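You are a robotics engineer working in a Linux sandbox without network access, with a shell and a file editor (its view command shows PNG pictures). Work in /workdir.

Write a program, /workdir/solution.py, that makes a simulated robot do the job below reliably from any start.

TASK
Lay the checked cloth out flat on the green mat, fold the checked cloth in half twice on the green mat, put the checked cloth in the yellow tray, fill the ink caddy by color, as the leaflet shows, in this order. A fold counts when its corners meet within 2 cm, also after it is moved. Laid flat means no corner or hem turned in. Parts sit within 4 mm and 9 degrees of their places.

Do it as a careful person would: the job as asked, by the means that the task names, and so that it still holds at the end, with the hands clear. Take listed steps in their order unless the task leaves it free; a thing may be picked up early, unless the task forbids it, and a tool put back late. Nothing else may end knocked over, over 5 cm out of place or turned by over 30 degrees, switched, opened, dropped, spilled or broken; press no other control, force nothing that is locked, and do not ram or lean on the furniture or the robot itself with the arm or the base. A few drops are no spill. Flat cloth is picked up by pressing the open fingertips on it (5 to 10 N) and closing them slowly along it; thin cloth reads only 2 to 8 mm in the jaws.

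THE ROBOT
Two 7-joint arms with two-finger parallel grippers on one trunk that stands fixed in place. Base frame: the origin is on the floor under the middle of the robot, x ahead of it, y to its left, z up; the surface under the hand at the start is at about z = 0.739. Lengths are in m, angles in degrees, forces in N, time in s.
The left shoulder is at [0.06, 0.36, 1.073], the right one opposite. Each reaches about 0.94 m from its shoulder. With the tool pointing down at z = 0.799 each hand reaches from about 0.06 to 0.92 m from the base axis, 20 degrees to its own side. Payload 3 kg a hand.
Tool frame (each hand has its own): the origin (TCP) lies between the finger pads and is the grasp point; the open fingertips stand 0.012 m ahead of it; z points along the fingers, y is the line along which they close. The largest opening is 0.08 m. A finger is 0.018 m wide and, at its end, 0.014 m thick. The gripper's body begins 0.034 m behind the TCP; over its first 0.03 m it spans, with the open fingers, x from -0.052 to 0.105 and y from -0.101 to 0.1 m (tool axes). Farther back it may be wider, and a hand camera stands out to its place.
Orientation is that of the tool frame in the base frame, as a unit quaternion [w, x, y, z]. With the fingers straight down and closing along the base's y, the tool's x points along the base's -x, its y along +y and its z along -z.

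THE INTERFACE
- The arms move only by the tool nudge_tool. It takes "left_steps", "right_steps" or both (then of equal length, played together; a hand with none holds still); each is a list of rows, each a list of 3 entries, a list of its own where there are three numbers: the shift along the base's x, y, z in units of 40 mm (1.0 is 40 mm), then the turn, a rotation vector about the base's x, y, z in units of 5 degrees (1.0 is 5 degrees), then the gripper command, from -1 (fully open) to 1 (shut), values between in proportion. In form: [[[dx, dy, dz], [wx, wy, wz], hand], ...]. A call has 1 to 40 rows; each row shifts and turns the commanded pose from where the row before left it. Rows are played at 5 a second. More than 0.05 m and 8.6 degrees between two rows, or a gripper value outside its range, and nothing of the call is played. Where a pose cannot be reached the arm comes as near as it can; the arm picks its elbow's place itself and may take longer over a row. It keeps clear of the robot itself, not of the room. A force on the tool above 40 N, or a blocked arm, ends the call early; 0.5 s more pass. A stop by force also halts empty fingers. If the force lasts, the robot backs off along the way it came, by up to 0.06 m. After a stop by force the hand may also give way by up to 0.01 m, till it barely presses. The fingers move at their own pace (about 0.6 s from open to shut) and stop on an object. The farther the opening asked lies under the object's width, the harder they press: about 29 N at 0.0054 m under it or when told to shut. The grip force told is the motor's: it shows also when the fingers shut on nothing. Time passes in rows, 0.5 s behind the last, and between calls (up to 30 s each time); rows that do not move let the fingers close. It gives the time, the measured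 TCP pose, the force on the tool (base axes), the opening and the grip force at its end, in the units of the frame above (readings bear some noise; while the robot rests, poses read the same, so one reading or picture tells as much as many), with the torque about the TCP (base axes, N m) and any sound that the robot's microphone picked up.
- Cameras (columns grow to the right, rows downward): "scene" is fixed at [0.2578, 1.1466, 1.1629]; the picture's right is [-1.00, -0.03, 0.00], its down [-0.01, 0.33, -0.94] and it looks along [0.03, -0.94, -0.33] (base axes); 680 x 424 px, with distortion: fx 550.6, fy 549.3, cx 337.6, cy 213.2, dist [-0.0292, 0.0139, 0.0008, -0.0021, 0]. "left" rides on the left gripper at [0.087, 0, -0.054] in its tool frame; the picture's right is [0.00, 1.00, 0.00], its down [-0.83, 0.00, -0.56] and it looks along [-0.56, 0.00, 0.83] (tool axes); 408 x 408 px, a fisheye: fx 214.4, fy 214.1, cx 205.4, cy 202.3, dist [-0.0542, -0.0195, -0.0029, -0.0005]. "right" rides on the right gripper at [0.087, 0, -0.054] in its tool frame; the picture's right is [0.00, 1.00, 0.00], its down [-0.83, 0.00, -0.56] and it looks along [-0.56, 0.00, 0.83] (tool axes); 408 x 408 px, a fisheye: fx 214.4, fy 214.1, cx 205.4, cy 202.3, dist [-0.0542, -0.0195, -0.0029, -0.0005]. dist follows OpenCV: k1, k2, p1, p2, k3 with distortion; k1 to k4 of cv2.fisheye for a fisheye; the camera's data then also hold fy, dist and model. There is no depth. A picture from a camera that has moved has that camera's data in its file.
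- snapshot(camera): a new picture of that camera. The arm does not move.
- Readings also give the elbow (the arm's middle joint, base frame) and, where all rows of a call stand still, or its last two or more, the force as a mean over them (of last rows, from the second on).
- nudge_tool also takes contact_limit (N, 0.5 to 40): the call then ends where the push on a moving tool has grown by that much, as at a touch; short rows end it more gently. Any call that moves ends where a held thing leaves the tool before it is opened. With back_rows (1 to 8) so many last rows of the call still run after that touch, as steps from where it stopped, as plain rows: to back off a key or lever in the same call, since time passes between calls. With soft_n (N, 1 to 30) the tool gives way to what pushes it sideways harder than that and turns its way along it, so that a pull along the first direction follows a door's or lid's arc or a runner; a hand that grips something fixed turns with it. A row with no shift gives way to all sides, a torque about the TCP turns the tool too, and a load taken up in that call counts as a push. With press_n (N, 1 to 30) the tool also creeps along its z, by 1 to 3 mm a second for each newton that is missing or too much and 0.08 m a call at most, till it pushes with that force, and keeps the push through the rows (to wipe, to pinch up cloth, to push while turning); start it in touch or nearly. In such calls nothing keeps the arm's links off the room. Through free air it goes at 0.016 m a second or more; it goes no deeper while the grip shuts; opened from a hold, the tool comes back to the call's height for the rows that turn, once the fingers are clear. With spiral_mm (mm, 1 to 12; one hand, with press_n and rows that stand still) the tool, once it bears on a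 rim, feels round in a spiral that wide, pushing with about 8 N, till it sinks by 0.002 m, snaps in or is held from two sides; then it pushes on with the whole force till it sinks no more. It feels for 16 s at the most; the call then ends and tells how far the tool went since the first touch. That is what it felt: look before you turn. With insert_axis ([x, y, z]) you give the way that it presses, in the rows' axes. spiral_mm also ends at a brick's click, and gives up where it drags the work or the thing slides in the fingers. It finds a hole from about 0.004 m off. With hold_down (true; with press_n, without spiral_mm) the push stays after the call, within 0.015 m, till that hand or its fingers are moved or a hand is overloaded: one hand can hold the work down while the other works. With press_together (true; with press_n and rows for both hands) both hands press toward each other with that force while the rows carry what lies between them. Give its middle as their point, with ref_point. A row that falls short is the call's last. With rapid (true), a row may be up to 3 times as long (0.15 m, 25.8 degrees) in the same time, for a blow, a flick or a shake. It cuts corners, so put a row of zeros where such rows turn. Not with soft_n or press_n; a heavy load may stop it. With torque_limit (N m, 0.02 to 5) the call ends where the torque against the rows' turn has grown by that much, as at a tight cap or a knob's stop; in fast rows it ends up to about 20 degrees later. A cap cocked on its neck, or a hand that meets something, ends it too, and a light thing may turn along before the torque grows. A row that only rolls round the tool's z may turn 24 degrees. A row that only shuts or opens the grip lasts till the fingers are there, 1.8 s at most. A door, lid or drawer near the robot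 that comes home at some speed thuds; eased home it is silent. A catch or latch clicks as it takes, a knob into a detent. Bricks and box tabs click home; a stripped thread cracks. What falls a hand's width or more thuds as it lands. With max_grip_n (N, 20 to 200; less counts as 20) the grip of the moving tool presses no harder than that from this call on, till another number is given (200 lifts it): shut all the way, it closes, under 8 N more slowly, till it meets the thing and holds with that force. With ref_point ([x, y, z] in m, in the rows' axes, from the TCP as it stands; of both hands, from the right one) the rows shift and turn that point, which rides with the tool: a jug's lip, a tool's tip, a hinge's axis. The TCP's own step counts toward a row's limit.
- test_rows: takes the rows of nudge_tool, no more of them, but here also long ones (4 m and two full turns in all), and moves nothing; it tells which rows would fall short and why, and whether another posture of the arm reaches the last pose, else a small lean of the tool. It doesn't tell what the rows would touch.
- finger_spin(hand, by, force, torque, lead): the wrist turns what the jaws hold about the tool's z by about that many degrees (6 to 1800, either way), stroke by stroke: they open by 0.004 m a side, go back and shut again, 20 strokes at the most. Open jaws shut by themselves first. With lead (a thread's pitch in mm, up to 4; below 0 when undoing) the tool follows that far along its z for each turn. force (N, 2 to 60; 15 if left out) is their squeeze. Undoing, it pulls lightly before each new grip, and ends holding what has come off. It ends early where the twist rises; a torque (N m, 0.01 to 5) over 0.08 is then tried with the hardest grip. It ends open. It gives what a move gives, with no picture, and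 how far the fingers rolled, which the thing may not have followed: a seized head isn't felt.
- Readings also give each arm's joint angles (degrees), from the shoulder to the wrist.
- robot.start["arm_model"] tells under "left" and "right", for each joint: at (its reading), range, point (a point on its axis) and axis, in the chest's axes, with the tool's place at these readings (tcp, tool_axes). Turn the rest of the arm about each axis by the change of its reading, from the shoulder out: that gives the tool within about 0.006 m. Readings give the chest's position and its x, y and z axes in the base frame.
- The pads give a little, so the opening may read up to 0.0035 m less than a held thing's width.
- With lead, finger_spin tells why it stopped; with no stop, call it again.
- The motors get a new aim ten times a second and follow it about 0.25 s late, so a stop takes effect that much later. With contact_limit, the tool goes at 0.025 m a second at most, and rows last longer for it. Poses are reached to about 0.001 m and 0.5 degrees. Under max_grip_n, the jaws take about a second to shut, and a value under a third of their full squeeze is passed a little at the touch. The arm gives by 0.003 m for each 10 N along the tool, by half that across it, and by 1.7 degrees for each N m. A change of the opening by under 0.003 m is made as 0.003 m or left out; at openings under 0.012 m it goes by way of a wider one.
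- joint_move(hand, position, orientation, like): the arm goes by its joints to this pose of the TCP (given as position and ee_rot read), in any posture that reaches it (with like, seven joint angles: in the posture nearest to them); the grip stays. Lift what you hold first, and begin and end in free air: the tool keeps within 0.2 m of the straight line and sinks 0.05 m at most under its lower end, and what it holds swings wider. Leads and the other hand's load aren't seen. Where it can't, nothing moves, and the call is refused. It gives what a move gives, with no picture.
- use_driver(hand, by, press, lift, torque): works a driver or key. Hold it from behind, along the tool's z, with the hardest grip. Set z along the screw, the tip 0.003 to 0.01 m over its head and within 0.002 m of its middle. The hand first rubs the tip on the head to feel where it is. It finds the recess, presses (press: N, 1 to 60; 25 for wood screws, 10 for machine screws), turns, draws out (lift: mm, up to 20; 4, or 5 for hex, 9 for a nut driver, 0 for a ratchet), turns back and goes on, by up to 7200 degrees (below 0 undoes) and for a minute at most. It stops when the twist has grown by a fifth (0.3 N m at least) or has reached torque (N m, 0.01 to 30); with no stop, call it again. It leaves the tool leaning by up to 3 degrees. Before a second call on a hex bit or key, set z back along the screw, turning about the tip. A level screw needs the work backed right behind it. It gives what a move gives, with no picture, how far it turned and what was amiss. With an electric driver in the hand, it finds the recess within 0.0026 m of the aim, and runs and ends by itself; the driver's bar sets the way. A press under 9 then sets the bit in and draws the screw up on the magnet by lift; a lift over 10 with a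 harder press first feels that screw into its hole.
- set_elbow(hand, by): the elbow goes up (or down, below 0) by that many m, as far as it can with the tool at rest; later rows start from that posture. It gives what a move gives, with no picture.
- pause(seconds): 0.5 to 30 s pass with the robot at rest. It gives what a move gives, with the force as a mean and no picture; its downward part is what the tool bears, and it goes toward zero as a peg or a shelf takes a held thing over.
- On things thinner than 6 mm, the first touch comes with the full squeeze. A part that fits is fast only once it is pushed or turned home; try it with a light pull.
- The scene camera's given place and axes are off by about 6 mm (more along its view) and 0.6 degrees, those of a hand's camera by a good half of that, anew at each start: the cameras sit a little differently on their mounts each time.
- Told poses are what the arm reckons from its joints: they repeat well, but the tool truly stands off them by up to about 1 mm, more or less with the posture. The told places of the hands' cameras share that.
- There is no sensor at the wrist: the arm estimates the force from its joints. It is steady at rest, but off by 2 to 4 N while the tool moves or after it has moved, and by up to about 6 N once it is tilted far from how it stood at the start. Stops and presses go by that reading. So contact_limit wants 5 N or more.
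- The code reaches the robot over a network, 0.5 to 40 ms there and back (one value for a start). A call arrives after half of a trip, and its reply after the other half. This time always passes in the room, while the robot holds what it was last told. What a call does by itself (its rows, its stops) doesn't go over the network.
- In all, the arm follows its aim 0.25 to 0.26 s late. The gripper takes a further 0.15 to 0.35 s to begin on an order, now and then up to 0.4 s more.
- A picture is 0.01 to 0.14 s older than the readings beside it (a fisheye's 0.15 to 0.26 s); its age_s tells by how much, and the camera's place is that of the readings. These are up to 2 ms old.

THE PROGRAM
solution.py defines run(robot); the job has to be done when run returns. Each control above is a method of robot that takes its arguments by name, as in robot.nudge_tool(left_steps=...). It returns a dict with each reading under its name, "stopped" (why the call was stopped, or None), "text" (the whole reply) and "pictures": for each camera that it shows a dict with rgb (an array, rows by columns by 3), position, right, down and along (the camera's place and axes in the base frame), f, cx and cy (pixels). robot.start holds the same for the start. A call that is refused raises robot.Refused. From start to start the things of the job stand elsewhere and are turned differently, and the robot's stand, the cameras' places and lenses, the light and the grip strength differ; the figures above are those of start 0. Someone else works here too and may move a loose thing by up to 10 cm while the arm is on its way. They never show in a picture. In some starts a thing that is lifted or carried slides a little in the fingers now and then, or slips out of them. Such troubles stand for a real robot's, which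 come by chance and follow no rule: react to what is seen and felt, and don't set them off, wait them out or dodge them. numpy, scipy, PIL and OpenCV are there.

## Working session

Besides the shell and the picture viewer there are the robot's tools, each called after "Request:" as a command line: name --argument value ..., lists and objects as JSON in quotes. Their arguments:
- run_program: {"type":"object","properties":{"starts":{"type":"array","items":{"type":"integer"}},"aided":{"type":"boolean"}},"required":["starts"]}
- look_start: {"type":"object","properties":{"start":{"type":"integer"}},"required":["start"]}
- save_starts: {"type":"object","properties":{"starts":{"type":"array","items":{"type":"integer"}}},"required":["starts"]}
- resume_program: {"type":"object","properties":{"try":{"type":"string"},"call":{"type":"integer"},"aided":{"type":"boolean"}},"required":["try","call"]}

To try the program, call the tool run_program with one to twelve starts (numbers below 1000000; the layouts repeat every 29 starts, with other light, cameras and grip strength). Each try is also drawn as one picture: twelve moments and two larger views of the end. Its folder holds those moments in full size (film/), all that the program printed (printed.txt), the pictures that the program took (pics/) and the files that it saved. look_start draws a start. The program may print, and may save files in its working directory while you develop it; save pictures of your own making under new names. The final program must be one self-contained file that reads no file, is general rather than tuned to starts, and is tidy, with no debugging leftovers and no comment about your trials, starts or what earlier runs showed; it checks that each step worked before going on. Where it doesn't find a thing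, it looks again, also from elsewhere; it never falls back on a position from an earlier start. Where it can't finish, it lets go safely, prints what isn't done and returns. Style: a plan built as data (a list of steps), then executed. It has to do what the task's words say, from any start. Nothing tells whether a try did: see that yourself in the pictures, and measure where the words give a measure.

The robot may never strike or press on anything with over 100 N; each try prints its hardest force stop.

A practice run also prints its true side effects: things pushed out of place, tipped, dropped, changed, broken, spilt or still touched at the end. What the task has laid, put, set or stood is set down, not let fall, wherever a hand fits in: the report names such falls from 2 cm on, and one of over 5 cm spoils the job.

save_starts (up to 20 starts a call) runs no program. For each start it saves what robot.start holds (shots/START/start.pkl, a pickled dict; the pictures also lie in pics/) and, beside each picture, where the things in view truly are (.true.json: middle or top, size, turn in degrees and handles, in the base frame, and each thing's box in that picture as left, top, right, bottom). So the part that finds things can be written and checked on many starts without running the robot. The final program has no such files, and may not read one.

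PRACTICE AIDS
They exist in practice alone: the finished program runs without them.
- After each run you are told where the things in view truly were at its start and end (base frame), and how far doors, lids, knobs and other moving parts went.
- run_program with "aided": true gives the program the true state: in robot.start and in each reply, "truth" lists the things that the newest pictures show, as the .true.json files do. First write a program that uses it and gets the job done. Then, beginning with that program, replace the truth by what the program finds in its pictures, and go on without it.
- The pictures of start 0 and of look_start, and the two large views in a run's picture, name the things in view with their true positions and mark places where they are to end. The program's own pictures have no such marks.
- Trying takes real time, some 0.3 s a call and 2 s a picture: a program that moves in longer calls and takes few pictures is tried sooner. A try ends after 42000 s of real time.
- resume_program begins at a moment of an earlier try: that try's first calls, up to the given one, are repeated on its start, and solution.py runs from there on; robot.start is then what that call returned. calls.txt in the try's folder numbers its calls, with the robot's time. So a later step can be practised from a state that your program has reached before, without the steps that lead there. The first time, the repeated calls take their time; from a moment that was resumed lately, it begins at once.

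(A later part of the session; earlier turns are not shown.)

View /workdir/v/a.png

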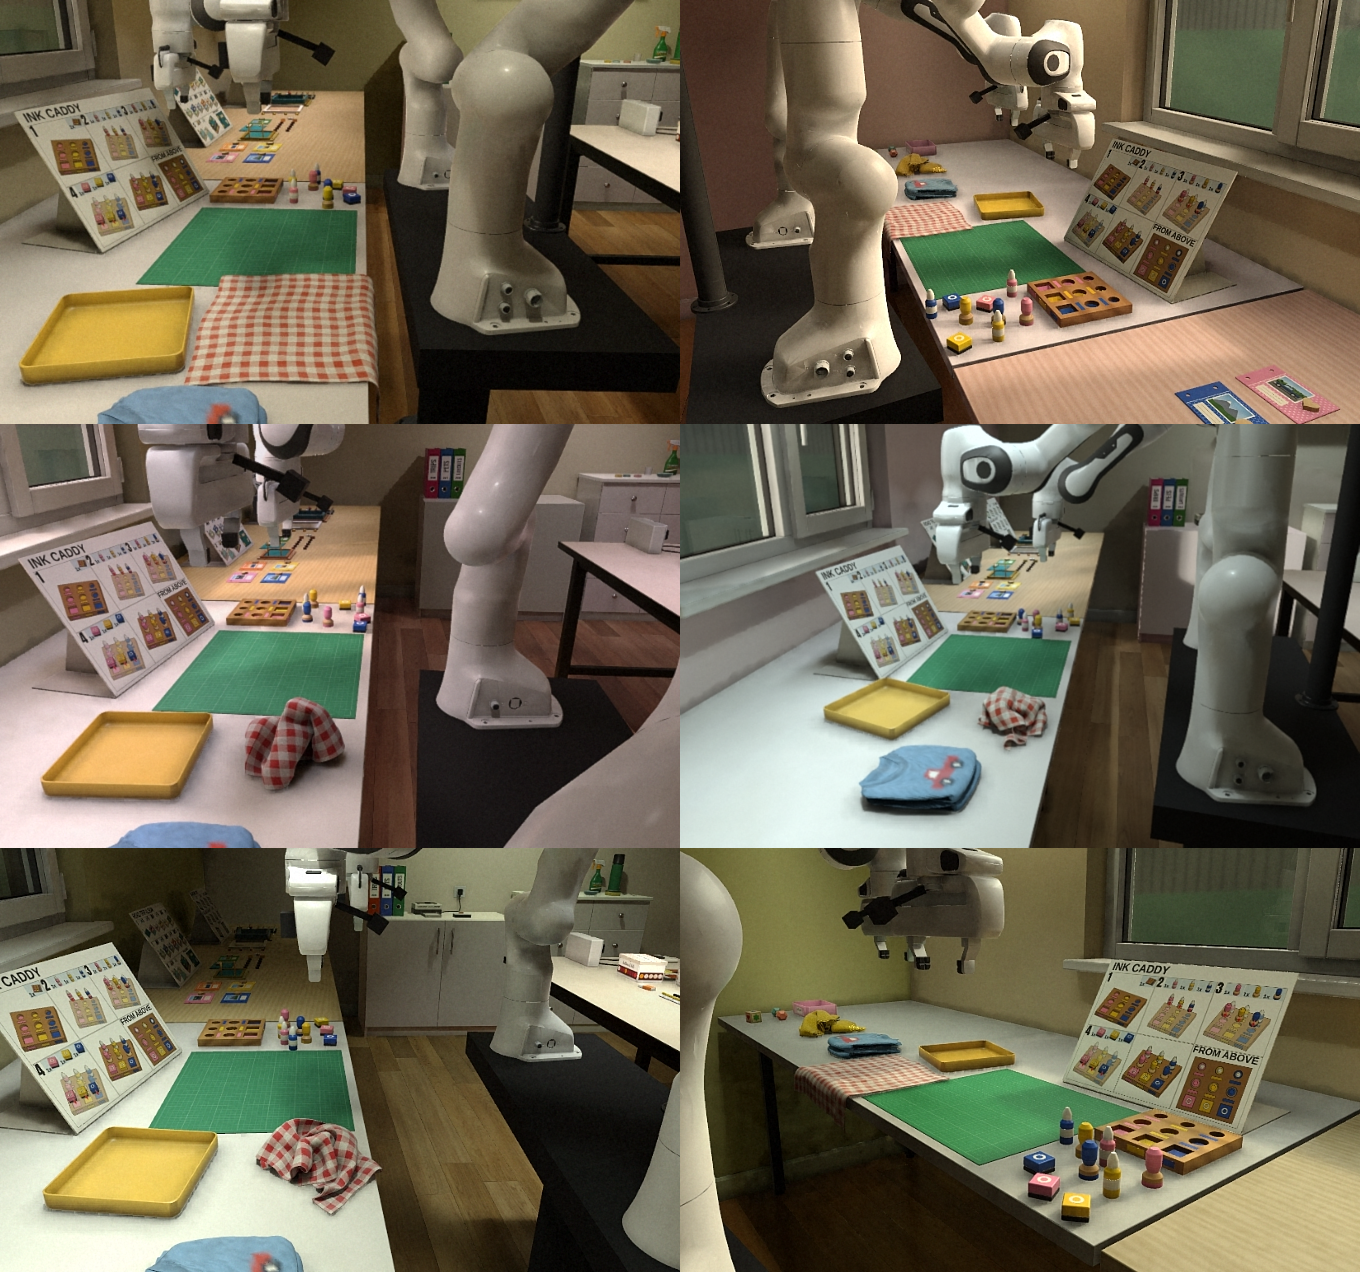

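```bash
cd /workdir && ls . src exp tools && wc -l src/*.py && cat src/00_head.py src/10_geometry.py src/20_camera.py
```

```text
.:
__pycache__
exp
pics
runs
shots
solution.py
src
src_bak_0904
start0
tools
v

exp:
base0.py
cal_0.pkl
cal_1.pkl
cal_10.pkl
cal_11.pkl
cal_12.pkl
cal_13.pkl
cal_14.pkl
cal_15.pkl
cal_16.pkl
cal_17.pkl
cal_18.pkl
cal_19.pkl
cal_2.pkl
cal_20.pkl
cal_21.pkl
cal_22.pkl
cal_23.pkl
cal_24.pkl
cal_25.pkl
cal_26.pkl
cal_27.pkl
cal_28.pkl
cal_29.pkl
cal_3.pkl
cal_30.pkl
cal_31.pkl
cal_32.pkl
cal_4.pkl
cal_5.pkl
cal_6.pkl
cal_7.pkl
cal_8.pkl
cal_9.pkl
dev.py
devp.py
e1.py
e10.py
e11.py
e12.py
e13.py
e14.py
e15.py
e16.py
e17.py
e18.py
e19.py
e2.py
e20.py
e21.py
e22.py
e23.py
e24.py
e25.py
e26.py
e27.py
e3.py
e30.py
e31.py
e32.py
e33.py
e34.py
e35.py
e36.py
e4.py
e40.py
e41.py
e5.py
e6.py
e7.py
e8.py
e9.py
k
layouts.pkl
lib1.py
smooth_method.txt

src:
00_head.py
10_geometry.py
20_camera.py
30_arms.py
40_table.py
50_sight.py
60_cloth.py
70_parts.py
80_caddy.py

tools:
build.sh
c1.py
c10.py
c2.py
c3.py
c4.py
c5.py
c6.py
c7.py
c8.py
c9.py
common.py
cs.py
ed.py
fm.py
h.py
h2.py
lg.sh
pv.py
sn.py
sol.py
t1.py
t10.py
t2.py
t3.py
t4.py
t5.py
t9.py
zm.py
   31 src/00_head.py
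  169 src/10_geometry.py
   76 src/20_camera.py
  130 src/30_arms.py
  245 src/40_table.py
  109 src/50_sight.py
  303 src/60_cloth.py
  305 src/70_parts.py
  397 src/80_caddy.py
 1765 total
"""Lay out, fold twice and stow the checked cloth, then fill the ink caddy by colour.

Lengths are in metres and angles in degrees, in the robot's base frame.
"""
from dataclasses import dataclass
from functools import cache
from itertools import product

import cv2
import numpy as np
from scipy import ndimage
from scipy.optimize import least_squares, minimize
from scipy.spatial import cKDTree
from scipy.spatial.transform import Rotation

HANDS = ("left", "right")
OTHER = {"left": "right", "right": "left"}
SIDE = {"left": 1.0, "right": -1.0}
UP = np.array([0.0, 0.0, 1.0])
ROUGH_TABLE_Z = 0.739
FULL_OPENING = 0.08
FINGERTIP = 0.013
FINGER_WIDTH = 0.018
FINGER_THICKNESS = 0.014
BODY_CORNERS = np.array(list(product((-0.052, 0.105), (-0.101, 0.101), (-0.034, -0.1))))


class Trouble(Exception):
    """Something did not go as it should."""


# ---------------------------------------------------------------- geometry

def unit(v):
    v = np.asarray(v, float)
    return v / max(np.linalg.norm(v), 1e-12)


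def heading(angle):
    return np.array([np.cos(np.radians(angle)), np.sin(np.radians(angle))])


def angle_of(v):
    return float(np.degrees(np.arctan2(v[1], v[0])))


def wrap(angle, period=360.0):
    return (angle + period / 2) % period - period / 2


def left_of(v):
    return np.array([-v[1], v[0]])


def at(xy, z):
    """Points of the plan view, lifted to the height z."""
    xy = np.asarray(xy, float)[..., :2]
    return np.concatenate([xy, np.broadcast_to(np.asarray(z, float)[..., None], xy[..., :1].shape)], -1)


def turn(axis, angle):
    return Rotation.from_rotvec(unit(axis) * np.radians(angle))


def facing(yaw, lean=0.0):
    """Fingers down with the camera behind them, seen along yaw; lean swings the fingertips ahead."""
    return turn(UP, yaw) * turn([0, 1, 0], 180.0 - lean)


@dataclass
class Pose:
    p: np.ndarray
    r: Rotation

    def shifted(self, shift):
        return Pose(self.p + shift, self.r)

    def raised(self, height):
        return self.shifted(UP * height)

    def turned(self, swing, pivot):
        return Pose(pivot + swing.apply(self.p - pivot), swing * self.r)

    def towards(self, other, share):
        swing = (other.r * self.r.inv()).as_rotvec()
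        return Pose(self.p + (other.p - self.p) * share, Rotation.from_rotvec(swing * share) * self.r)

    def gap(self, other):
        """Distance and angle to another pose."""
        return np.linalg.norm(other.p - self.p), np.degrees((other.r * self.r.inv()).magnitude())

    @property
    def yaw(self):
        return wrap(angle_of(self.r.apply([0, 1, 0])) - 90.0)

    @property
    def tip(self):
        return self.p + self.r.apply(UP) * FINGERTIP


def on_tips(xy, z, r):
    """The pose that has the fingertips over xy and their lowest edge at the height z."""
    edge = FINGER_WIDTH / 2 * abs(r.apply([1, 0, 0])[2])
    return Pose(at(xy, z + edge) - r.apply(UP) * FINGERTIP, r)


@dataclass
class Rect:
    """A rectangle in the plan view; size[0] lies along yaw."""
    centre: np.ndarray
    size: np.ndarray
    yaw: float

    @property
    def axes(self):
        return np.array([heading(self.yaw), heading(self.yaw + 90)])

    def world(self, local):
        return self.centre + np.asarray(local, float) @ self.axes

    def local(self, xy):
        return (np.asarray(xy, float)[..., :2] - self.centre) @ self.axes.T

    def corners(self):
        return self.world(np.array([[1, 1], [-1, 1], [-1, -1], [1, -1]]) * self.size / 2)

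    def inset(self, xy):
        """How far points lie inside the rectangle; below 0 for those outside."""
        return (self.size / 2 - np.abs(self.local(xy))).min(-1)

    def seen_along(self, yaw):
        """The same rectangle, described by the side that runs most nearly along yaw."""
        quarters = round(wrap(yaw - self.yaw) / 90)
        return Rect(self.centre, self.size[::-1] if quarters % 2 else self.size, wrap(self.yaw + 90 * quarters))

    @staticmethod
    def around(points):
        centre, size, yaw = cv2.minAreaRect(np.asarray(points, np.float32) * 1000)
        return Rect(np.array(centre) / 1000, np.array(size) / 1000, yaw)

    @staticmethod
    def along(outline):
        """The rectangle whose sides follow an outline best."""
        box = Rect.around(outline)

        def varied(v):
            return Rect(box.centre + v[:2] / 1000, box.size + v[2:4] / 1000, box.yaw + v[4])

        return varied(least_squares(lambda v: varied(v).inset(outline) * 1000, np.zeros(5), loss="soft_l1").x)


class Grid:
    """A raster over a rectangle of the plan view."""

    def __init__(self, rect, cell):
        self.rect, self.cell = rect, cell
        self.shape = tuple(np.round(rect.size / cell).astype(int))
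        self.xy = self.world(np.stack(np.indices(self.shape), -1))

    def world(self, index):
        return self.rect.world((np.asarray(index) - (np.array(self.shape) - 1) / 2) * self.cell)

    def index(self, xy):
        return self.rect.local(xy) / self.cell + (np.array(self.shape) - 1) / 2

    def read(self, raster, xy):
        """The raster's values at points; 0 outside it."""
        index = self.index(xy)
        values = ndimage.map_coordinates(raster.astype(np.float32), index.reshape(-1, 2).T, order=1)
        return values.reshape(index.shape[:-1])

    def disc(self, radius):
        across = 2 * max(1, round(radius / self.cell)) + 1
        return cv2.getStructuringElement(cv2.MORPH_ELLIPSE, (across, across))

    def grown(self, mask, radius):
        """The mask widened by radius, or narrowed where that is below 0."""
        operation = cv2.dilate if radius > 0 else cv2.erode
        return operation(mask.astype(np.uint8), self.disc(abs(radius)), borderValue=0) > 0

    def closed(self, mask, radius):
        return self.grown(self.grown(mask, radius), -radius)

    def opened(self, mask, radius):
        return self.grown(self.grown(mask, -radius), radius)

    def area(self, mask):
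        return mask.sum() * self.cell ** 2

    def patches(self, mask, least_area):
        """The connected parts of a mask, the largest first."""
        labels, _ = ndimage.label(mask)
        sizes = np.bincount(labels.ravel())[1:] * self.cell ** 2
        return [labels == k + 1 for k in np.argsort(-sizes) if sizes[k] >= least_area]

    def outline(self, mask):
        contours, _ = cv2.findContours(mask.astype(np.uint8), cv2.RETR_EXTERNAL, cv2.CHAIN_APPROX_NONE)
        return self.world(max(contours, key=len)[:, 0, ::-1])


# ---------------------------------------------------------------- cameras

MOUNT_SPREAD = np.array([0.003] * 3 + [0.005] * 3)


class Picture:
    """A hand camera's picture. The mount corrects the camera's told place: a shift and a turn in its own axes."""
    WIDEST_RAY = 1.03
    BODY_SLOPE = 0.34
    FINGER_BOXES = ((0.011, -0.002, 0.017, -0.011, 0.015), (0.014, 0.001, 0.030, -0.040, -0.008))

    def __init__(self, data, tool, opening, mount):
        self.data, self.tool, self.opening = data, tool, opening
        self.rgb = np.asarray(data["rgb"], np.float32)
        self.focal = np.array([data["f"], data["fy"]])
        self.middle = np.array([data["cx"], data["cy"]])
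        self.angles = np.linspace(0, 1.3, 400)
        self.radii = self.angles * np.polyval([*data["dist"][::-1], 1.0], self.angles ** 2)
        self.remount(mount)
        self.clear = self.unhidden_pixels()

    def remount(self, mount):
        told = Rotation.from_matrix(np.array([self.data[k] for k in ("right", "down", "along")]).T)
        self.eye = np.asarray(self.data["position"]) + told.apply(mount[:3])
        self.axes = (told * Rotation.from_rotvec(mount[3:])).as_matrix()

    def pixels(self, points):
        seen = (np.asarray(points) - self.eye) @ self.axes
        off_axis = np.maximum(np.hypot(seen[..., 0], seen[..., 1]), 1e-9)
        radius = np.interp(np.arctan2(off_axis, seen[..., 2]), self.angles, self.radii, right=3.0)
        return self.middle + self.focal * seen[..., :2] * (radius / off_axis)[..., None]

    def rays(self, pixels):
        spread = (np.asarray(pixels, float) - self.middle) / self.focal
        radius = np.maximum(np.linalg.norm(spread, axis=-1, keepdims=True), 1e-9)
        angle = np.interp(radius, self.radii, self.angles)
        return np.concatenate([spread / radius * np.sin(angle), np.cos(angle)], -1) @ self.axes.T

    def on_level(self, pixels, z):
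        rays = self.rays(pixels)
        return self.eye + rays * ((z - self.eye[2]) / np.minimum(rays[..., 2:], -1e-3))

    def unhidden_pixels(self):
        """The pixels inside the lens's circle that neither the fingers nor the gripper's body cover."""
        clear = np.zeros(self.rgb.shape[:2], np.uint8)
        radius = self.focal[0] * np.interp(self.WIDEST_RAY, self.angles, self.radii)
        cv2.circle(clear, tuple(np.round(self.middle).astype(int).tolist()), int(radius), 1, -1)
        for side, (half, inner, outer, back, front) in product((1, -1), self.FINGER_BOXES):
            box = np.array(list(product((-half, half), (inner, outer), (back, front))))
            box[:, 1] = side * (box[:, 1] + self.opening / 2)
            corners = self.pixels(self.tool.p + self.tool.r.apply(box))
            cv2.fillConvexPoly(clear, cv2.convexHull(np.round(corners).astype(np.int32)), 0)
        rays = self.rays(np.stack(np.indices(clear.shape)[::-1], -1)) @ self.tool.r.as_matrix()
        clear[rays[..., 2] < -self.BODY_SLOPE * rays[..., 0]] = 0
        return clear

    def colours(self, points):
        """The colours seen at a 2-D array of points, and which of the points are in view."""
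        pixels = self.pixels(points).astype(np.float32)
        return (cv2.remap(self.rgb, pixels, None, cv2.INTER_LINEAR, borderMode=cv2.BORDER_REPLICATE),
                cv2.remap(self.clear, pixels, None, cv2.INTER_NEAREST) > 0)


def plan_view(pictures, grid, z):
    """The level z as seen from above, each spot taken from the camera nearest to it."""
    rgb = np.zeros(grid.shape + (3,), np.float32)
    best = np.full(grid.shape, np.inf)
    points = at(grid.xy, z)
    for picture in pictures:
        colours, seen = picture.colours(points)
        distance = np.where(seen, np.linalg.norm(points - picture.eye, axis=-1), np.inf)
        rgb[distance < best] = colours[distance < best]
        best = np.minimum(best, distance)
    return rgb, np.isfinite(best)
```

```bash
cd /workdir && cat src/30_arms.py src/40_table.py
```

```text
# ---------------------------------------------------------------- arms

class Arms:
    """Moves the two hands by absolute poses and openings, and takes their cameras' pictures."""
    ROW_TIME = 0.2
    WRIST_BACK, WRIST_ASIDE = 0.207, 0.088
    STRETCH_RANGE = (0.235, 0.712)

    def __init__(self, robot):
        self.robot = robot
        self.state = robot.start
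        chest = np.array(robot.start["chest position"])
        self.shoulder = {h: chest + [0.06, 0.36 * SIDE[h], 0.0] for h in HANDS}
        self.asked_opening = {h: FULL_OPENING for h in HANDS}
        self.mount = {h: np.zeros(6) for h in HANDS}

    def pose(self, hand):
        w, x, y, z = self.state[hand + "_ee_rot"]
        return Pose(np.array(self.state[hand + "_position"]), Rotation.from_quat([x, y, z, w]))

    def opening(self, hand):
        return self.state[hand + "_opening"]

    def picture(self, hand):
        data = self.robot.snapshot(camera=hand)["pictures"][hand]
        return Picture(data, self.pose(hand), self.opening(hand), self.mount[hand])

    def bearing(self, hand, xy):
        return angle_of(np.asarray(xy)[:2] - self.shoulder[hand][:2])

    def twist(self, hand, pose):
        """How far the wrist is rolled from the middle of its range."""
        return wrap(pose.yaw - self.bearing(hand, pose.p) + 45 * SIDE[hand])

    def reserve(self, hand, *poses):
        """How much reach is left at the worst of the poses; below 0 where one is out of reach."""
        least = np.inf
        for pose in poses:
            x, y, z = pose.r.inv().apply(self.shoulder[hand] - pose.p)
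            stretch = np.hypot(np.hypot(x, y) - self.WRIST_ASIDE, z + self.WRIST_BACK)
            least = min(least, stretch - self.STRETCH_RANGE[0], self.STRETCH_RANGE[1] - stretch,
                        (152 - abs(self.twist(hand, pose))) * 0.004)
        return least

    def within_reach(self, hand, pose, reserve=0.02):
        """The pose, shifted along the line from the shoulder as little as it takes to reach it."""
        outward = at(heading(self.bearing(hand, pose.p)), 0)
        options = (pose.shifted(outward * shift) for shift in sorted(np.arange(-100, 60) * 0.005, key=abs))
        return next((option for option in options if self.reserve(hand, option) >= reserve), pose)

    def play(self, tracks, **options):
        """Plays a list of (pose, opening) for each hand, a row for each entry. Tells why it stopped, if it did."""
        rows = {}
        for hand, track in tracks.items():
            before = [self.pose(hand)] + [pose for pose, _ in track]
            rows[hand] = [[((pose.p - last.p) / 0.04).tolist(),
                           ((pose.r * last.r.inv()).as_rotvec(degrees=True) / 5).tolist(),
                           float(np.clip(1 - 2 * opening / FULL_OPENING, -1, 1))]
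                          for last, (pose, opening) in zip(before, track)]
            self.asked_opening[hand] = track[-1][1]
        for first in range(0, max(map(len, rows.values())), 40):
            steps = {hand + "_steps": rows[hand][first:first + 40] for hand in rows}
            self.state = self.robot.nudge_tool(**steps, **options)
            if self.state["stopped"]:
                break
        return self.state["stopped"]

    def between(self, hand, start, goal, share):
        """A pose on the way to the goal, with the wrist rolling the way round that its range allows."""
        roll = (self.twist(hand, goal) - self.twist(hand, start)
                + wrap(self.bearing(hand, goal.p) - self.bearing(hand, start.p)))
        if abs(wrap(goal.yaw - start.yaw)) < 20:
            roll = wrap(goal.yaw - start.yaw)
        pose = start.towards(Pose(goal.p, turn(UP, -roll) * goal.r), share)
        return Pose(pose.p, turn(UP, roll * share) * pose.r)

    def glide(self, goals, speed=0.2, opening=None, **options):
        """One straight move of each given hand, easing off at the end. Tells why it stopped, if it did."""
        starts = {hand: self.pose(hand) for hand in goals}
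        rows = 1.0
        for hand, goal in goals.items():
            distance, angle = starts[hand].gap(self.between(hand, starts[hand], goal, 0.1))
            rows = max(rows, 10 * distance / (speed * self.ROW_TIME), 10 * angle / 7.5)
        pace = np.ones(int(np.ceil(rows)))
        if speed > 0.06 and rows > 1:
            pace = np.r_[0.5, pace[1:], 0.45, 0.15]
        shares = np.cumsum(pace) / pace.sum()
        return self.play({hand: [(self.between(hand, starts[hand], goal, share),
                                  self.asked_opening[hand] if opening is None else opening) for share in shares]
                          for hand, goal in goals.items()}, **options)

    def move(self, goals, speed=0.2, opening=None, within=0.004):
        """Brings each given hand to its goal, or raises Trouble."""
        for _ in range(3):
            stopped = self.glide(goals, speed, opening)
            gaps = np.array([self.pose(hand).gap(goal) for hand, goal in goals.items()]).max(0)
            if gaps[0] <= within and gaps[1] <= 0.5 + 400 * within:
                return
            if stopped and "force" in stopped:
                raise Trouble("a hand met something on its way")
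        if gaps[0] > within + 0.006 or gaps[1] > 5:
            raise Trouble("a hand cannot reach its goal")

    def lift(self, hands, height, speed=0.15):
        self.move({hand: self.pose(hand).raised(height) for hand in hands}, speed, within=0.01)

    def set_opening(self, hands, opening, **options):
        return self.play({hand: [(self.pose(hand), opening)] for hand in hands}, **options)

    def swing_elbow_out(self, hand):
        """Close to the shoulder, the arm presses steadily only with its elbow low."""
        above = self.state[hand + "_elbow"][2] - self.shoulder[hand][2]
        if np.linalg.norm((self.pose(hand).p - self.shoulder[hand])[:2]) < 0.42 and above > 0.18:
            self.state = self.robot.set_elbow(hand=hand, by=0.16 - above)

    def is_wound_up(self, hand, goal):
        """Whether the shoulder would come near the end of its range on the way to the goal."""
        swing = wrap(self.bearing(hand, goal.p) - self.bearing(hand, self.pose(hand).p))
        return abs(self.state[hand + "_joint angles"][0] + swing) > 160

    def unwind(self, hand):
        """Brings the elbow up over the shoulder, with the hand where it is."""
        self.state = self.robot.joint_move(hand=hand, position=self.state[hand + "_position"],
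                                           orientation=self.state[hand + "_ee_rot"], like=[0, 0, 0, 130, 0, 55, 0])

    def touch_down(self, hand, goal, force=5.0, speed=0.015):
        """Goes slowly towards the goal until the hand meets something; tells whether it did."""
        return bool(self.glide({hand: goal}, speed, contact_limit=force))


# ---------------------------------------------------------------- colours

def greenness(rgb):
    red, green, blue = np.moveaxis(rgb, -1, 0)
    return np.where(green > 0.95 * blue, (green - red) / (green + red + 12), 0.0)


def redness(rgb):
    red, green, blue = np.moveaxis(rgb, -1, 0)
    return (red - green - np.maximum(green - blue, 0)) / (red + green + 12)


def yellowness(rgb):
    red, green, blue = np.moveaxis(rgb, -1, 0)
    return (np.minimum(red, green) - blue - 0.5 * np.abs(red - green)) / (green + blue + 12)


def blueness(rgb):
    red, green, blue = np.moveaxis(rgb, -1, 0)
    return np.where(blue > green, (blue - red) / (blue + red + 12), 0.0)


def without_cast(rgb, bare_table):
    """The colours rescaled so that the bare table, which covers much of the given mask, is grey."""
    samples = rgb[bare_table]
    if len(samples) < 30:
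        return rgb
    paleness = samples.min(1)
    pale = samples[paleness >= np.percentile(paleness, 60)]
    unclipped = pale[pale.max(1) < 250]
    white = np.median(unclipped if len(unclipped) > 0.2 * len(pale) else pale, 0) + 1
    return rgb * (white.mean() / white)


# ---------------------------------------------------------------- table and mat

MAT_SIZE = np.array([0.37, 0.41])
MAT_THICKNESS = 0.002
LEAFLET_SLOPE = 1.7


def rough_mat(pictures):
    """The mat's place from its green, or None where too little of it shows."""
    grid = Grid(Rect(np.array([0.62, 0.0]), np.array([1.0, 2.0]), 0.0), 0.005)
    green, other = np.zeros(grid.shape, bool), np.zeros(grid.shape, bool)
    for picture in pictures:
        rgb, seen = picture.colours(at(grid.xy, ROUGH_TABLE_Z))
        green |= seen & (greenness(rgb) > 0.15)
        other |= seen & ~grid.closed(redness(rgb) > 0.2, 0.02)
    patches = grid.patches(grid.opened(green, 0.01), 0.4 * MAT_SIZE.prod())
    if not patches:
        return None
    votes = cv2.GaussianBlur(np.where(patches[0], 1.0, -1.0 * other), (0, 0), 1.0)
    spots = Grid(Rect(np.zeros(2), MAT_SIZE, 0.0), 0.005).xy
    box = Rect.around(grid.xy[patches[0]]).seen_along(0)

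    def placed(v):
        return Rect(box.centre + v[:2] / 100, MAT_SIZE, box.yaw + v[2])

    return placed(minimize(lambda v: -grid.read(votes, placed(v).world(spots)).mean(), np.zeros(3),
                           method="Nelder-Mead", options={"initial_simplex": np.vstack([np.zeros(3), np.eye(3)])}).x)


def mat_edge_pixels(picture):
    """Where the mat's green meets the bare table, to a fraction of a pixel."""
    rgb = cv2.GaussianBlur(picture.rgb, (0, 0), 0.8)
    green = ndimage.binary_opening(greenness(rgb) > 0.13, iterations=2)
    spoilt = ndimage.binary_dilation((redness(rgb) > 0.2) | (picture.clear == 0), iterations=7)
    rim = np.argwhere(green & ~ndimage.binary_erosion(green) & ~spoilt)
    outward = -np.stack(np.gradient(ndimage.gaussian_filter(green * 1.0, 2.5)), -1)[tuple(rim.T)]
    outward /= np.maximum(np.linalg.norm(outward, axis=1, keepdims=True), 1e-9)
    steps = np.linspace(-3.5, 4.5, 17)
    profile = ndimage.map_coordinates(rgb[..., 0], (rim + steps[:, None, None] * outward).T, order=1)
    dark, light = profile[:, :1], profile[:, -1:]
    rise = np.clip((profile - dark) / np.maximum(light - dark, 1), 0, 1)
    edge = rim + outward * (steps[-1] + 0.25 - 0.5 * rise.sum(1, keepdims=True))
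    return edge[light[:, 0] > 1.8 * dark[:, 0], ::-1]


class Table:
    """Knows where the mat lies and how high, and brings the hands and their cameras about over it."""

    def __init__(self, arms):
        self.arms = arms
        self.mat = None
        self.mat_z = ROUGH_TABLE_Z + MAT_THICKNESS

    @property
    def z(self):
        return self.mat_z - MAT_THICKNESS

    def shortfall(self, hand, spots, r):
        """How much reach the hand lacks to work at all the spots with this orientation."""
        poses = [on_tips(xy, self.mat_z + height, r) for xy in spots for height in (0.0, 0.1)]
        return max(0.018 - self.arms.reserve(hand, *poses), 0.0)

    def leaning(self, hand, spots, yaw, lean=0.0):
        """The orientation along yaw, as near to the given lean as lets the hand work at all the spots."""
        leans = sorted(range(-40, 23, 2), key=lambda other: abs(other - lean))
        return min((facing(yaw, other) for other in leans), key=lambda r: self.shortfall(hand, spots, r))

    def stance(self, spots, yaws, hands=HANDS):
        """The hand that suits work at the spots best, and its orientation at each: along one of the yaws or against it."""
        def strain(option):
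            hand, rs = option
            twist = max(abs(self.arms.twist(hand, on_tips(xy, self.z, r))) for xy, r in zip(spots, rs))
            distance = np.linalg.norm(np.mean(spots, 0) - self.arms.shoulder[hand][:2])
            return (max(200 * self.shortfall(hand, [xy], r) + 8 * (1 + r.apply(UP)[2]) for xy, r in zip(spots, rs))
                    + (twist / 150) ** 2 + abs(distance - 0.5))

        return min(((hand, [self.leaning(hand, [xy], yaw + flip) for xy in spots])
                    for hand, yaw, flip in product(hands, yaws, (0, 180))), key=strain)

    def rest_pose(self, hand, clear_of):
        """A place for an idle hand, up and well to its own side of the given point."""
        aside = np.clip(SIDE[hand] * clear_of[1] + 0.42, 0.30, 0.85)
        xy = np.array([0.38, SIDE[hand] * aside])
        return Pose(at(xy, self.z + 0.27), facing(self.arms.bearing(hand, xy)))

    def make_room(self, hand, xy):
        """Takes the other hand out of the way of work at xy."""
        other = OTHER[hand]
        now, rest = self.arms.pose(other), self.rest_pose(other, xy)
        if SIDE[other] * (rest.p[1] - now.p[1]) > 0.07:
            self.travel({other: rest})

    def travel(self, goals, opening=None, clearance=0.11, speed=0.24):
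        """Takes hands to their goals, keeping that high over the table on the way."""
        def lifted(pose):
            return pose.raised(max(0.0, self.z + clearance - pose.p[2]))

        starts = {hand: self.arms.pose(hand) for hand in goals}
        if any(pose.p[2] < self.z + clearance - 0.01 for pose in starts.values()):
            self.arms.move({hand: lifted(pose) for hand, pose in starts.items()}, speed, within=0.01)
        for hand, goal in goals.items():
            if self.arms.asked_opening[hand] and self.arms.is_wound_up(hand, goal):
                self.unwind(hand)
            self.turn_within_reach(hand, lifted(goal), speed)
        self.arms.move({hand: lifted(pose) for hand, pose in goals.items()}, speed, opening, within=0.008)
        if any(pose.p[2] < self.z + clearance for pose in goals.values()):
            self.arms.move(goals, min(speed, 0.15))

    def unwind(self, hand):
        ahead = at(self.arms.shoulder[hand][:2] + [0.44, 0.0], self.z + 0.3)
        self.make_room(hand, ahead)
        self.arms.move({hand: Pose(ahead, facing(0))}, within=0.02)
        self.arms.unwind(hand)

    def turn_within_reach(self, hand, goal, speed):
        """Where the straight way to the goal leaves the arm's reach, turns the hand at an easy distance first."""
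        arms, start = self.arms, self.arms.pose(hand)
        if arms.reserve(hand, *(arms.between(hand, start, goal, share) for share in np.linspace(0.1, 0.9, 9))) < 0:
            easy = arms.shoulder[hand][:2] + 0.55 * heading(arms.bearing(hand, (start.p + goal.p) / 2))
            for r in (start.r, goal.r):
                arms.move({hand: Pose(at(easy, max(start.p[2], goal.p[2])), r)}, speed, within=0.02)

    def short_of_leaflet(self, pose):
        """The pose, drawn back as far as it takes to keep the gripper off the leaflet, which leans behind the mat."""
        corners = pose.p + pose.r.apply(BODY_CORNERS)
        x, y = self.mat.local(corners).T
        excess = (x - MAT_SIZE[0] / 2 - (corners[:, 2] - self.z) / LEAFLET_SLOPE).max() + 0.02
        return pose.shifted(at(self.mat.axes[0], 0) * -excess) if excess > 0 and y.min() < 0.19 else pose

    def look_from(self, hand, pose):
        pose = self.arms.within_reach(hand, self.short_of_leaflet(pose))
        self.make_room(hand, pose.p)
        self.travel({hand: pose}, FULL_OPENING if self.arms.asked_opening[hand] else 0.0)
        return self.arms.picture(hand)

    def look_at(self, hand, xy, height, yaw=None, lean=-12.0):
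        """A picture of the spot xy from about that height."""
        yaw = self.arms.bearing(hand, xy) if yaw is None else yaw
        r = facing(yaw, lean)
        eye = at(xy - heading(yaw) * 0.05 * height, self.z + height)
        return self.look_from(hand, Pose(eye - r.apply([0.087, 0.0, -0.054]), r))

    def nearer_hand(self, xy):
        return min(HANDS, key=lambda hand: abs(np.linalg.norm(xy - self.arms.shoulder[hand][:2]) - 0.45))

    def find_mat(self):
        arms = self.arms
        pictures = [arms.picture(hand) for hand in HANDS]
        for aside in (0.22, 0.6, None):
            self.mat = rough_mat(pictures)
            if self.mat is not None:
                return
            if aside is not None:
                self.travel({h: Pose(np.array([0.45, aside * SIDE[h], 1.15]), facing(0)) for h in HANDS})
                pictures += [arms.picture(hand) for hand in HANDS]
        raise Trouble("the green mat is not to be seen")

    def survey(self):
        """Finds the mat, feels its height, and learns from its edges how the cameras sit on the hands."""
        self.find_mat()
        feeler = self.nearer_hand(self.mat.centre)
        views = {}
        for hand in (OTHER[feeler], feeler):
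            bearing = self.arms.bearing(hand, self.mat.centre)
            views[hand] = [self.look_at(hand, self.mat.centre, height, bearing + swing * SIDE[hand], lean)
                           for height, swing, lean in ((0.24, 50, -20), (0.32, 0, -10), (0.18, -30, 5),
                                                       (0.22, -100, -15))]
        self.fit_cameras(views, height_felt=False)
        self.feel_mat(feeler, views[feeler])
        self.fit_cameras(views, height_felt=True)

    def feel_mat(self, hand, pictures):
        grid = Grid(self.mat, 0.005)
        rgb, _ = plan_view(pictures, grid, self.mat_z)
        room = ndimage.distance_transform_edt(np.pad(grid.closed(greenness(rgb) > 0.12, 0.005), 1))[1:-1, 1:-1]
        spot = grid.world(np.unravel_index(room.argmax(), room.shape))
        pose = Pose(at(spot, self.mat_z + FINGERTIP), facing(self.arms.pose(hand).yaw))
        self.travel({hand: pose.raised(0.018)}, opening=0.02)
        if not self.arms.touch_down(hand, pose.raised(-0.02)):
            raise Trouble("the mat is not where it was seen")
        self.mat_z = self.arms.pose(hand).p[2] - FINGERTIP
        self.arms.lift([hand], 0.1)

    def fit_cameras(self, views, height_felt):
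        edges = {hand: [mat_edge_pixels(picture) for picture in views[hand]] for hand in HANDS}

        def unpack(v):
            mat = Rect(self.mat.centre + v[:2] * 0.01, MAT_SIZE + v[4] * 0.001, self.mat.yaw + v[2])
            z = self.mat_z + (0.0 if height_felt else v[3] * 0.01)
            return mat, z, dict(zip(HANDS, v[5:].reshape(2, 6) * MOUNT_SPREAD))

        def misses(v):
            mat, z, mounts = unpack(v)
            out = []
            for hand in HANDS:
                for picture, pixels in zip(views[hand], edges[hand]):
                    picture.remount(mounts[hand])
                    points = picture.on_level(pixels, z)
                    pixel_size = ((points - picture.eye) ** 2).sum(1) / (picture.eye[2] - z) / picture.focal[0]
                    out.append(mat.inset(points) / pixel_size)
            return np.concatenate(out)

        v = np.zeros(17)
        for gate, scale in ((15.0, 2.0), (2.0, 0.4)):
            near = np.abs(misses(v)) < gate
            if near.sum() < 600:
                raise Trouble("the mat's edges are not to be made out")
            v = least_squares(lambda v: np.r_[misses(v)[near], 0.3 * v], v, loss="soft_l1", f_scale=scale).x
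        self.mat, self.mat_z, self.arms.mount = unpack(v)
```

```bash
cd /workdir && cat src/50_sight.py
```

```text
# ---------------------------------------------------------------- seeing the cloth and the tray

CLOTH_SIDE = 0.302
CLOTH_THICKNESS = 0.0011
CHECK_PERIOD = CLOTH_SIDE / 12
TRAY_SIDE = 0.195
TRAY_RIM = 0.028
TRAY_FLOOR = 0.004
LAUNDRY_HEIGHT = 0.038


def table_view(table, pictures, z, cell):
    """The mat and the table to its left in the plan view, in true colours: grid, colours and what is in view."""
    mat = table.mat
    grid = Grid(Rect(mat.world([0.125, 0.22]), np.array([0.65, 0.96]), mat.yaw), cell)
    rgb, seen = plan_view(pictures, grid, z)
    return grid, without_cast(rgb, seen & (mat.inset(grid.xy) < -0.01)), seen


def tray_in(table, picture):
    """The tray's rim, fitted to those of its edges that nothing covers; None where too little of it shows."""
    grid, rgb, seen = table_view(table, [picture], table.z + TRAY_RIM, 0.002)
    patches = grid.patches(grid.opened(grid.closed(seen & (yellowness(rgb) > 0.1), 0.004), 0.004), 0.3 * TRAY_SIDE ** 2)
    if not patches:
        return None
    outline = grid.outline(patches[0])
    covered = grid.grown(~seen, 0.006) | grid.grown(grid.opened(redness(rgb) > 0.2, 0.002), 0.022)
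    edges = outline[grid.read(covered, outline) < 0.5]
    box = Rect.around(outline)

    def placed(v):
        return Rect(box.centre + v[:2] / 1000, np.full(2, TRAY_SIDE), box.yaw + v[2])

    def misses(v):
        return 1000 * np.r_[placed(v).inset(edges), np.minimum(placed(v).inset(outline), 0)]

    tray = placed(least_squares(misses, np.zeros(3), loss="soft_l1").x)
    return tray if np.sum(np.abs(tray.inset(edges)) < 0.005) * grid.cell > 1.5 * TRAY_SIDE else None


class Sight:
    """The cloth as the pictures show it in the plan view."""

    def __init__(self, table, pictures, height=0.002):
        grid, rgb, seen = table_view(table, pictures, table.mat_z + height, 0.0015)
        self.grid, self.seen, self.pictures = grid, seen, pictures
        yellow = grid.opened(seen & (yellowness(rgb) > 0.1), 0.006)
        self.laundry = grid.opened(seen & (blueness(rgb) > 0.1) & (table.mat.inset(grid.xy) < -0.005), 0.004)
        self.red = red = np.where(seen, redness(rgb), 0.0)
        checks = grid.opened(red > 0.2, 0.002)
        checked = grid.closed((red > 0.07) & grid.grown(checks, 0.012), 0.014)
        inset = table.mat.inset(grid.xy)
        mask = seen & (greenness(rgb) < 0.1) & (checked | (inset > 0.005)) & ~yellow & ~self.laundry
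        patches = grid.patches(grid.opened(mask, 0.003) & grid.grown(checks, 0.03), 0.003)
        if not patches:
            raise Trouble("the cloth is not to be seen")
        self.mask = ndimage.binary_fill_holes(patches[0])
        self.area = grid.area(self.mask)
        self.middle = grid.xy[self.mask].mean(0)
        self.outline = grid.outline(self.mask)
        self.edges = self.outline[grid.read(grid.grown(seen, -0.005), self.outline) > 0.5]
        self.rect = Rect.along(self.outline).seen_along(table.mat.yaw)

    def extent(self, frame, aside):
        """Where the cloth begins and ends along the frame's first axis, that far aside of it."""
        local = frame.local(self.outline)
        band = local[np.abs(local[:, 1] - aside) < 0.012, 0]
        if not (np.any(band < 0) and np.any(band > 0)):
            raise Trouble("the cloth does not lie as it should")
        return np.median(band[band < 0]), np.median(band[band > 0])

    def halfway(self, frame, aside):
        """The place along the frame's first axis that has as many checks before it as behind it."""
        begin, end = self.extent(frame, aside)
        band = Grid(Rect(frame.world([(begin + end) / 2, aside]), np.array([end - begin - 0.004, CHECK_PERIOD]),
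                         frame.yaw), 0.001)
        stripes = self.grid.read(self.red, band.xy).mean(1)
        along = frame.local(band.xy[:, 0])[:, 0]
        wave = (stripes - ndimage.gaussian_filter1d(stripes, 20)) * np.exp(-2j * np.pi * along / CHECK_PERIOD)
        phase = np.unwrap(np.angle(ndimage.gaussian_filter1d(wave, 14, mode="constant")))
        count = along / CHECK_PERIOD + phase / (2 * np.pi)
        stripe_edge = np.round(count[0] + count[-1] - 0.5) / 2 + 0.25
        return np.interp(stripe_edge, count, along)

    def corners(self):
        """The outline's outermost points towards the corners of its rectangle."""
        outward = np.sign(self.rect.local(self.rect.corners()))
        return self.outline[(self.rect.local(self.outline) @ outward.T).argmax(0)]

    def corner_gaps(self):
        """How far the cloth stays from each corner of its rectangle."""
        return cKDTree(self.outline).query(self.rect.corners())[0]

    def follow(self, frame, outline):
        """Where a frame has gone, judged by a part of the outline that was seen with it before."""
        local, edges = frame.local(outline), cKDTree(self.edges)

        def moved(v):
            return Rect(frame.centre + v[:2] / 1000, frame.size, frame.yaw + v[2] / 2)

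        def misses(v):
            return np.r_[edges.query(moved(v).world(local))[0] * 1000, 0.1 * v]

        v = np.zeros(3)
        for scale in (6.0, 1.5):
            v = least_squares(misses, v, loss="cauchy", f_scale=scale).x
        return moved(v)
```

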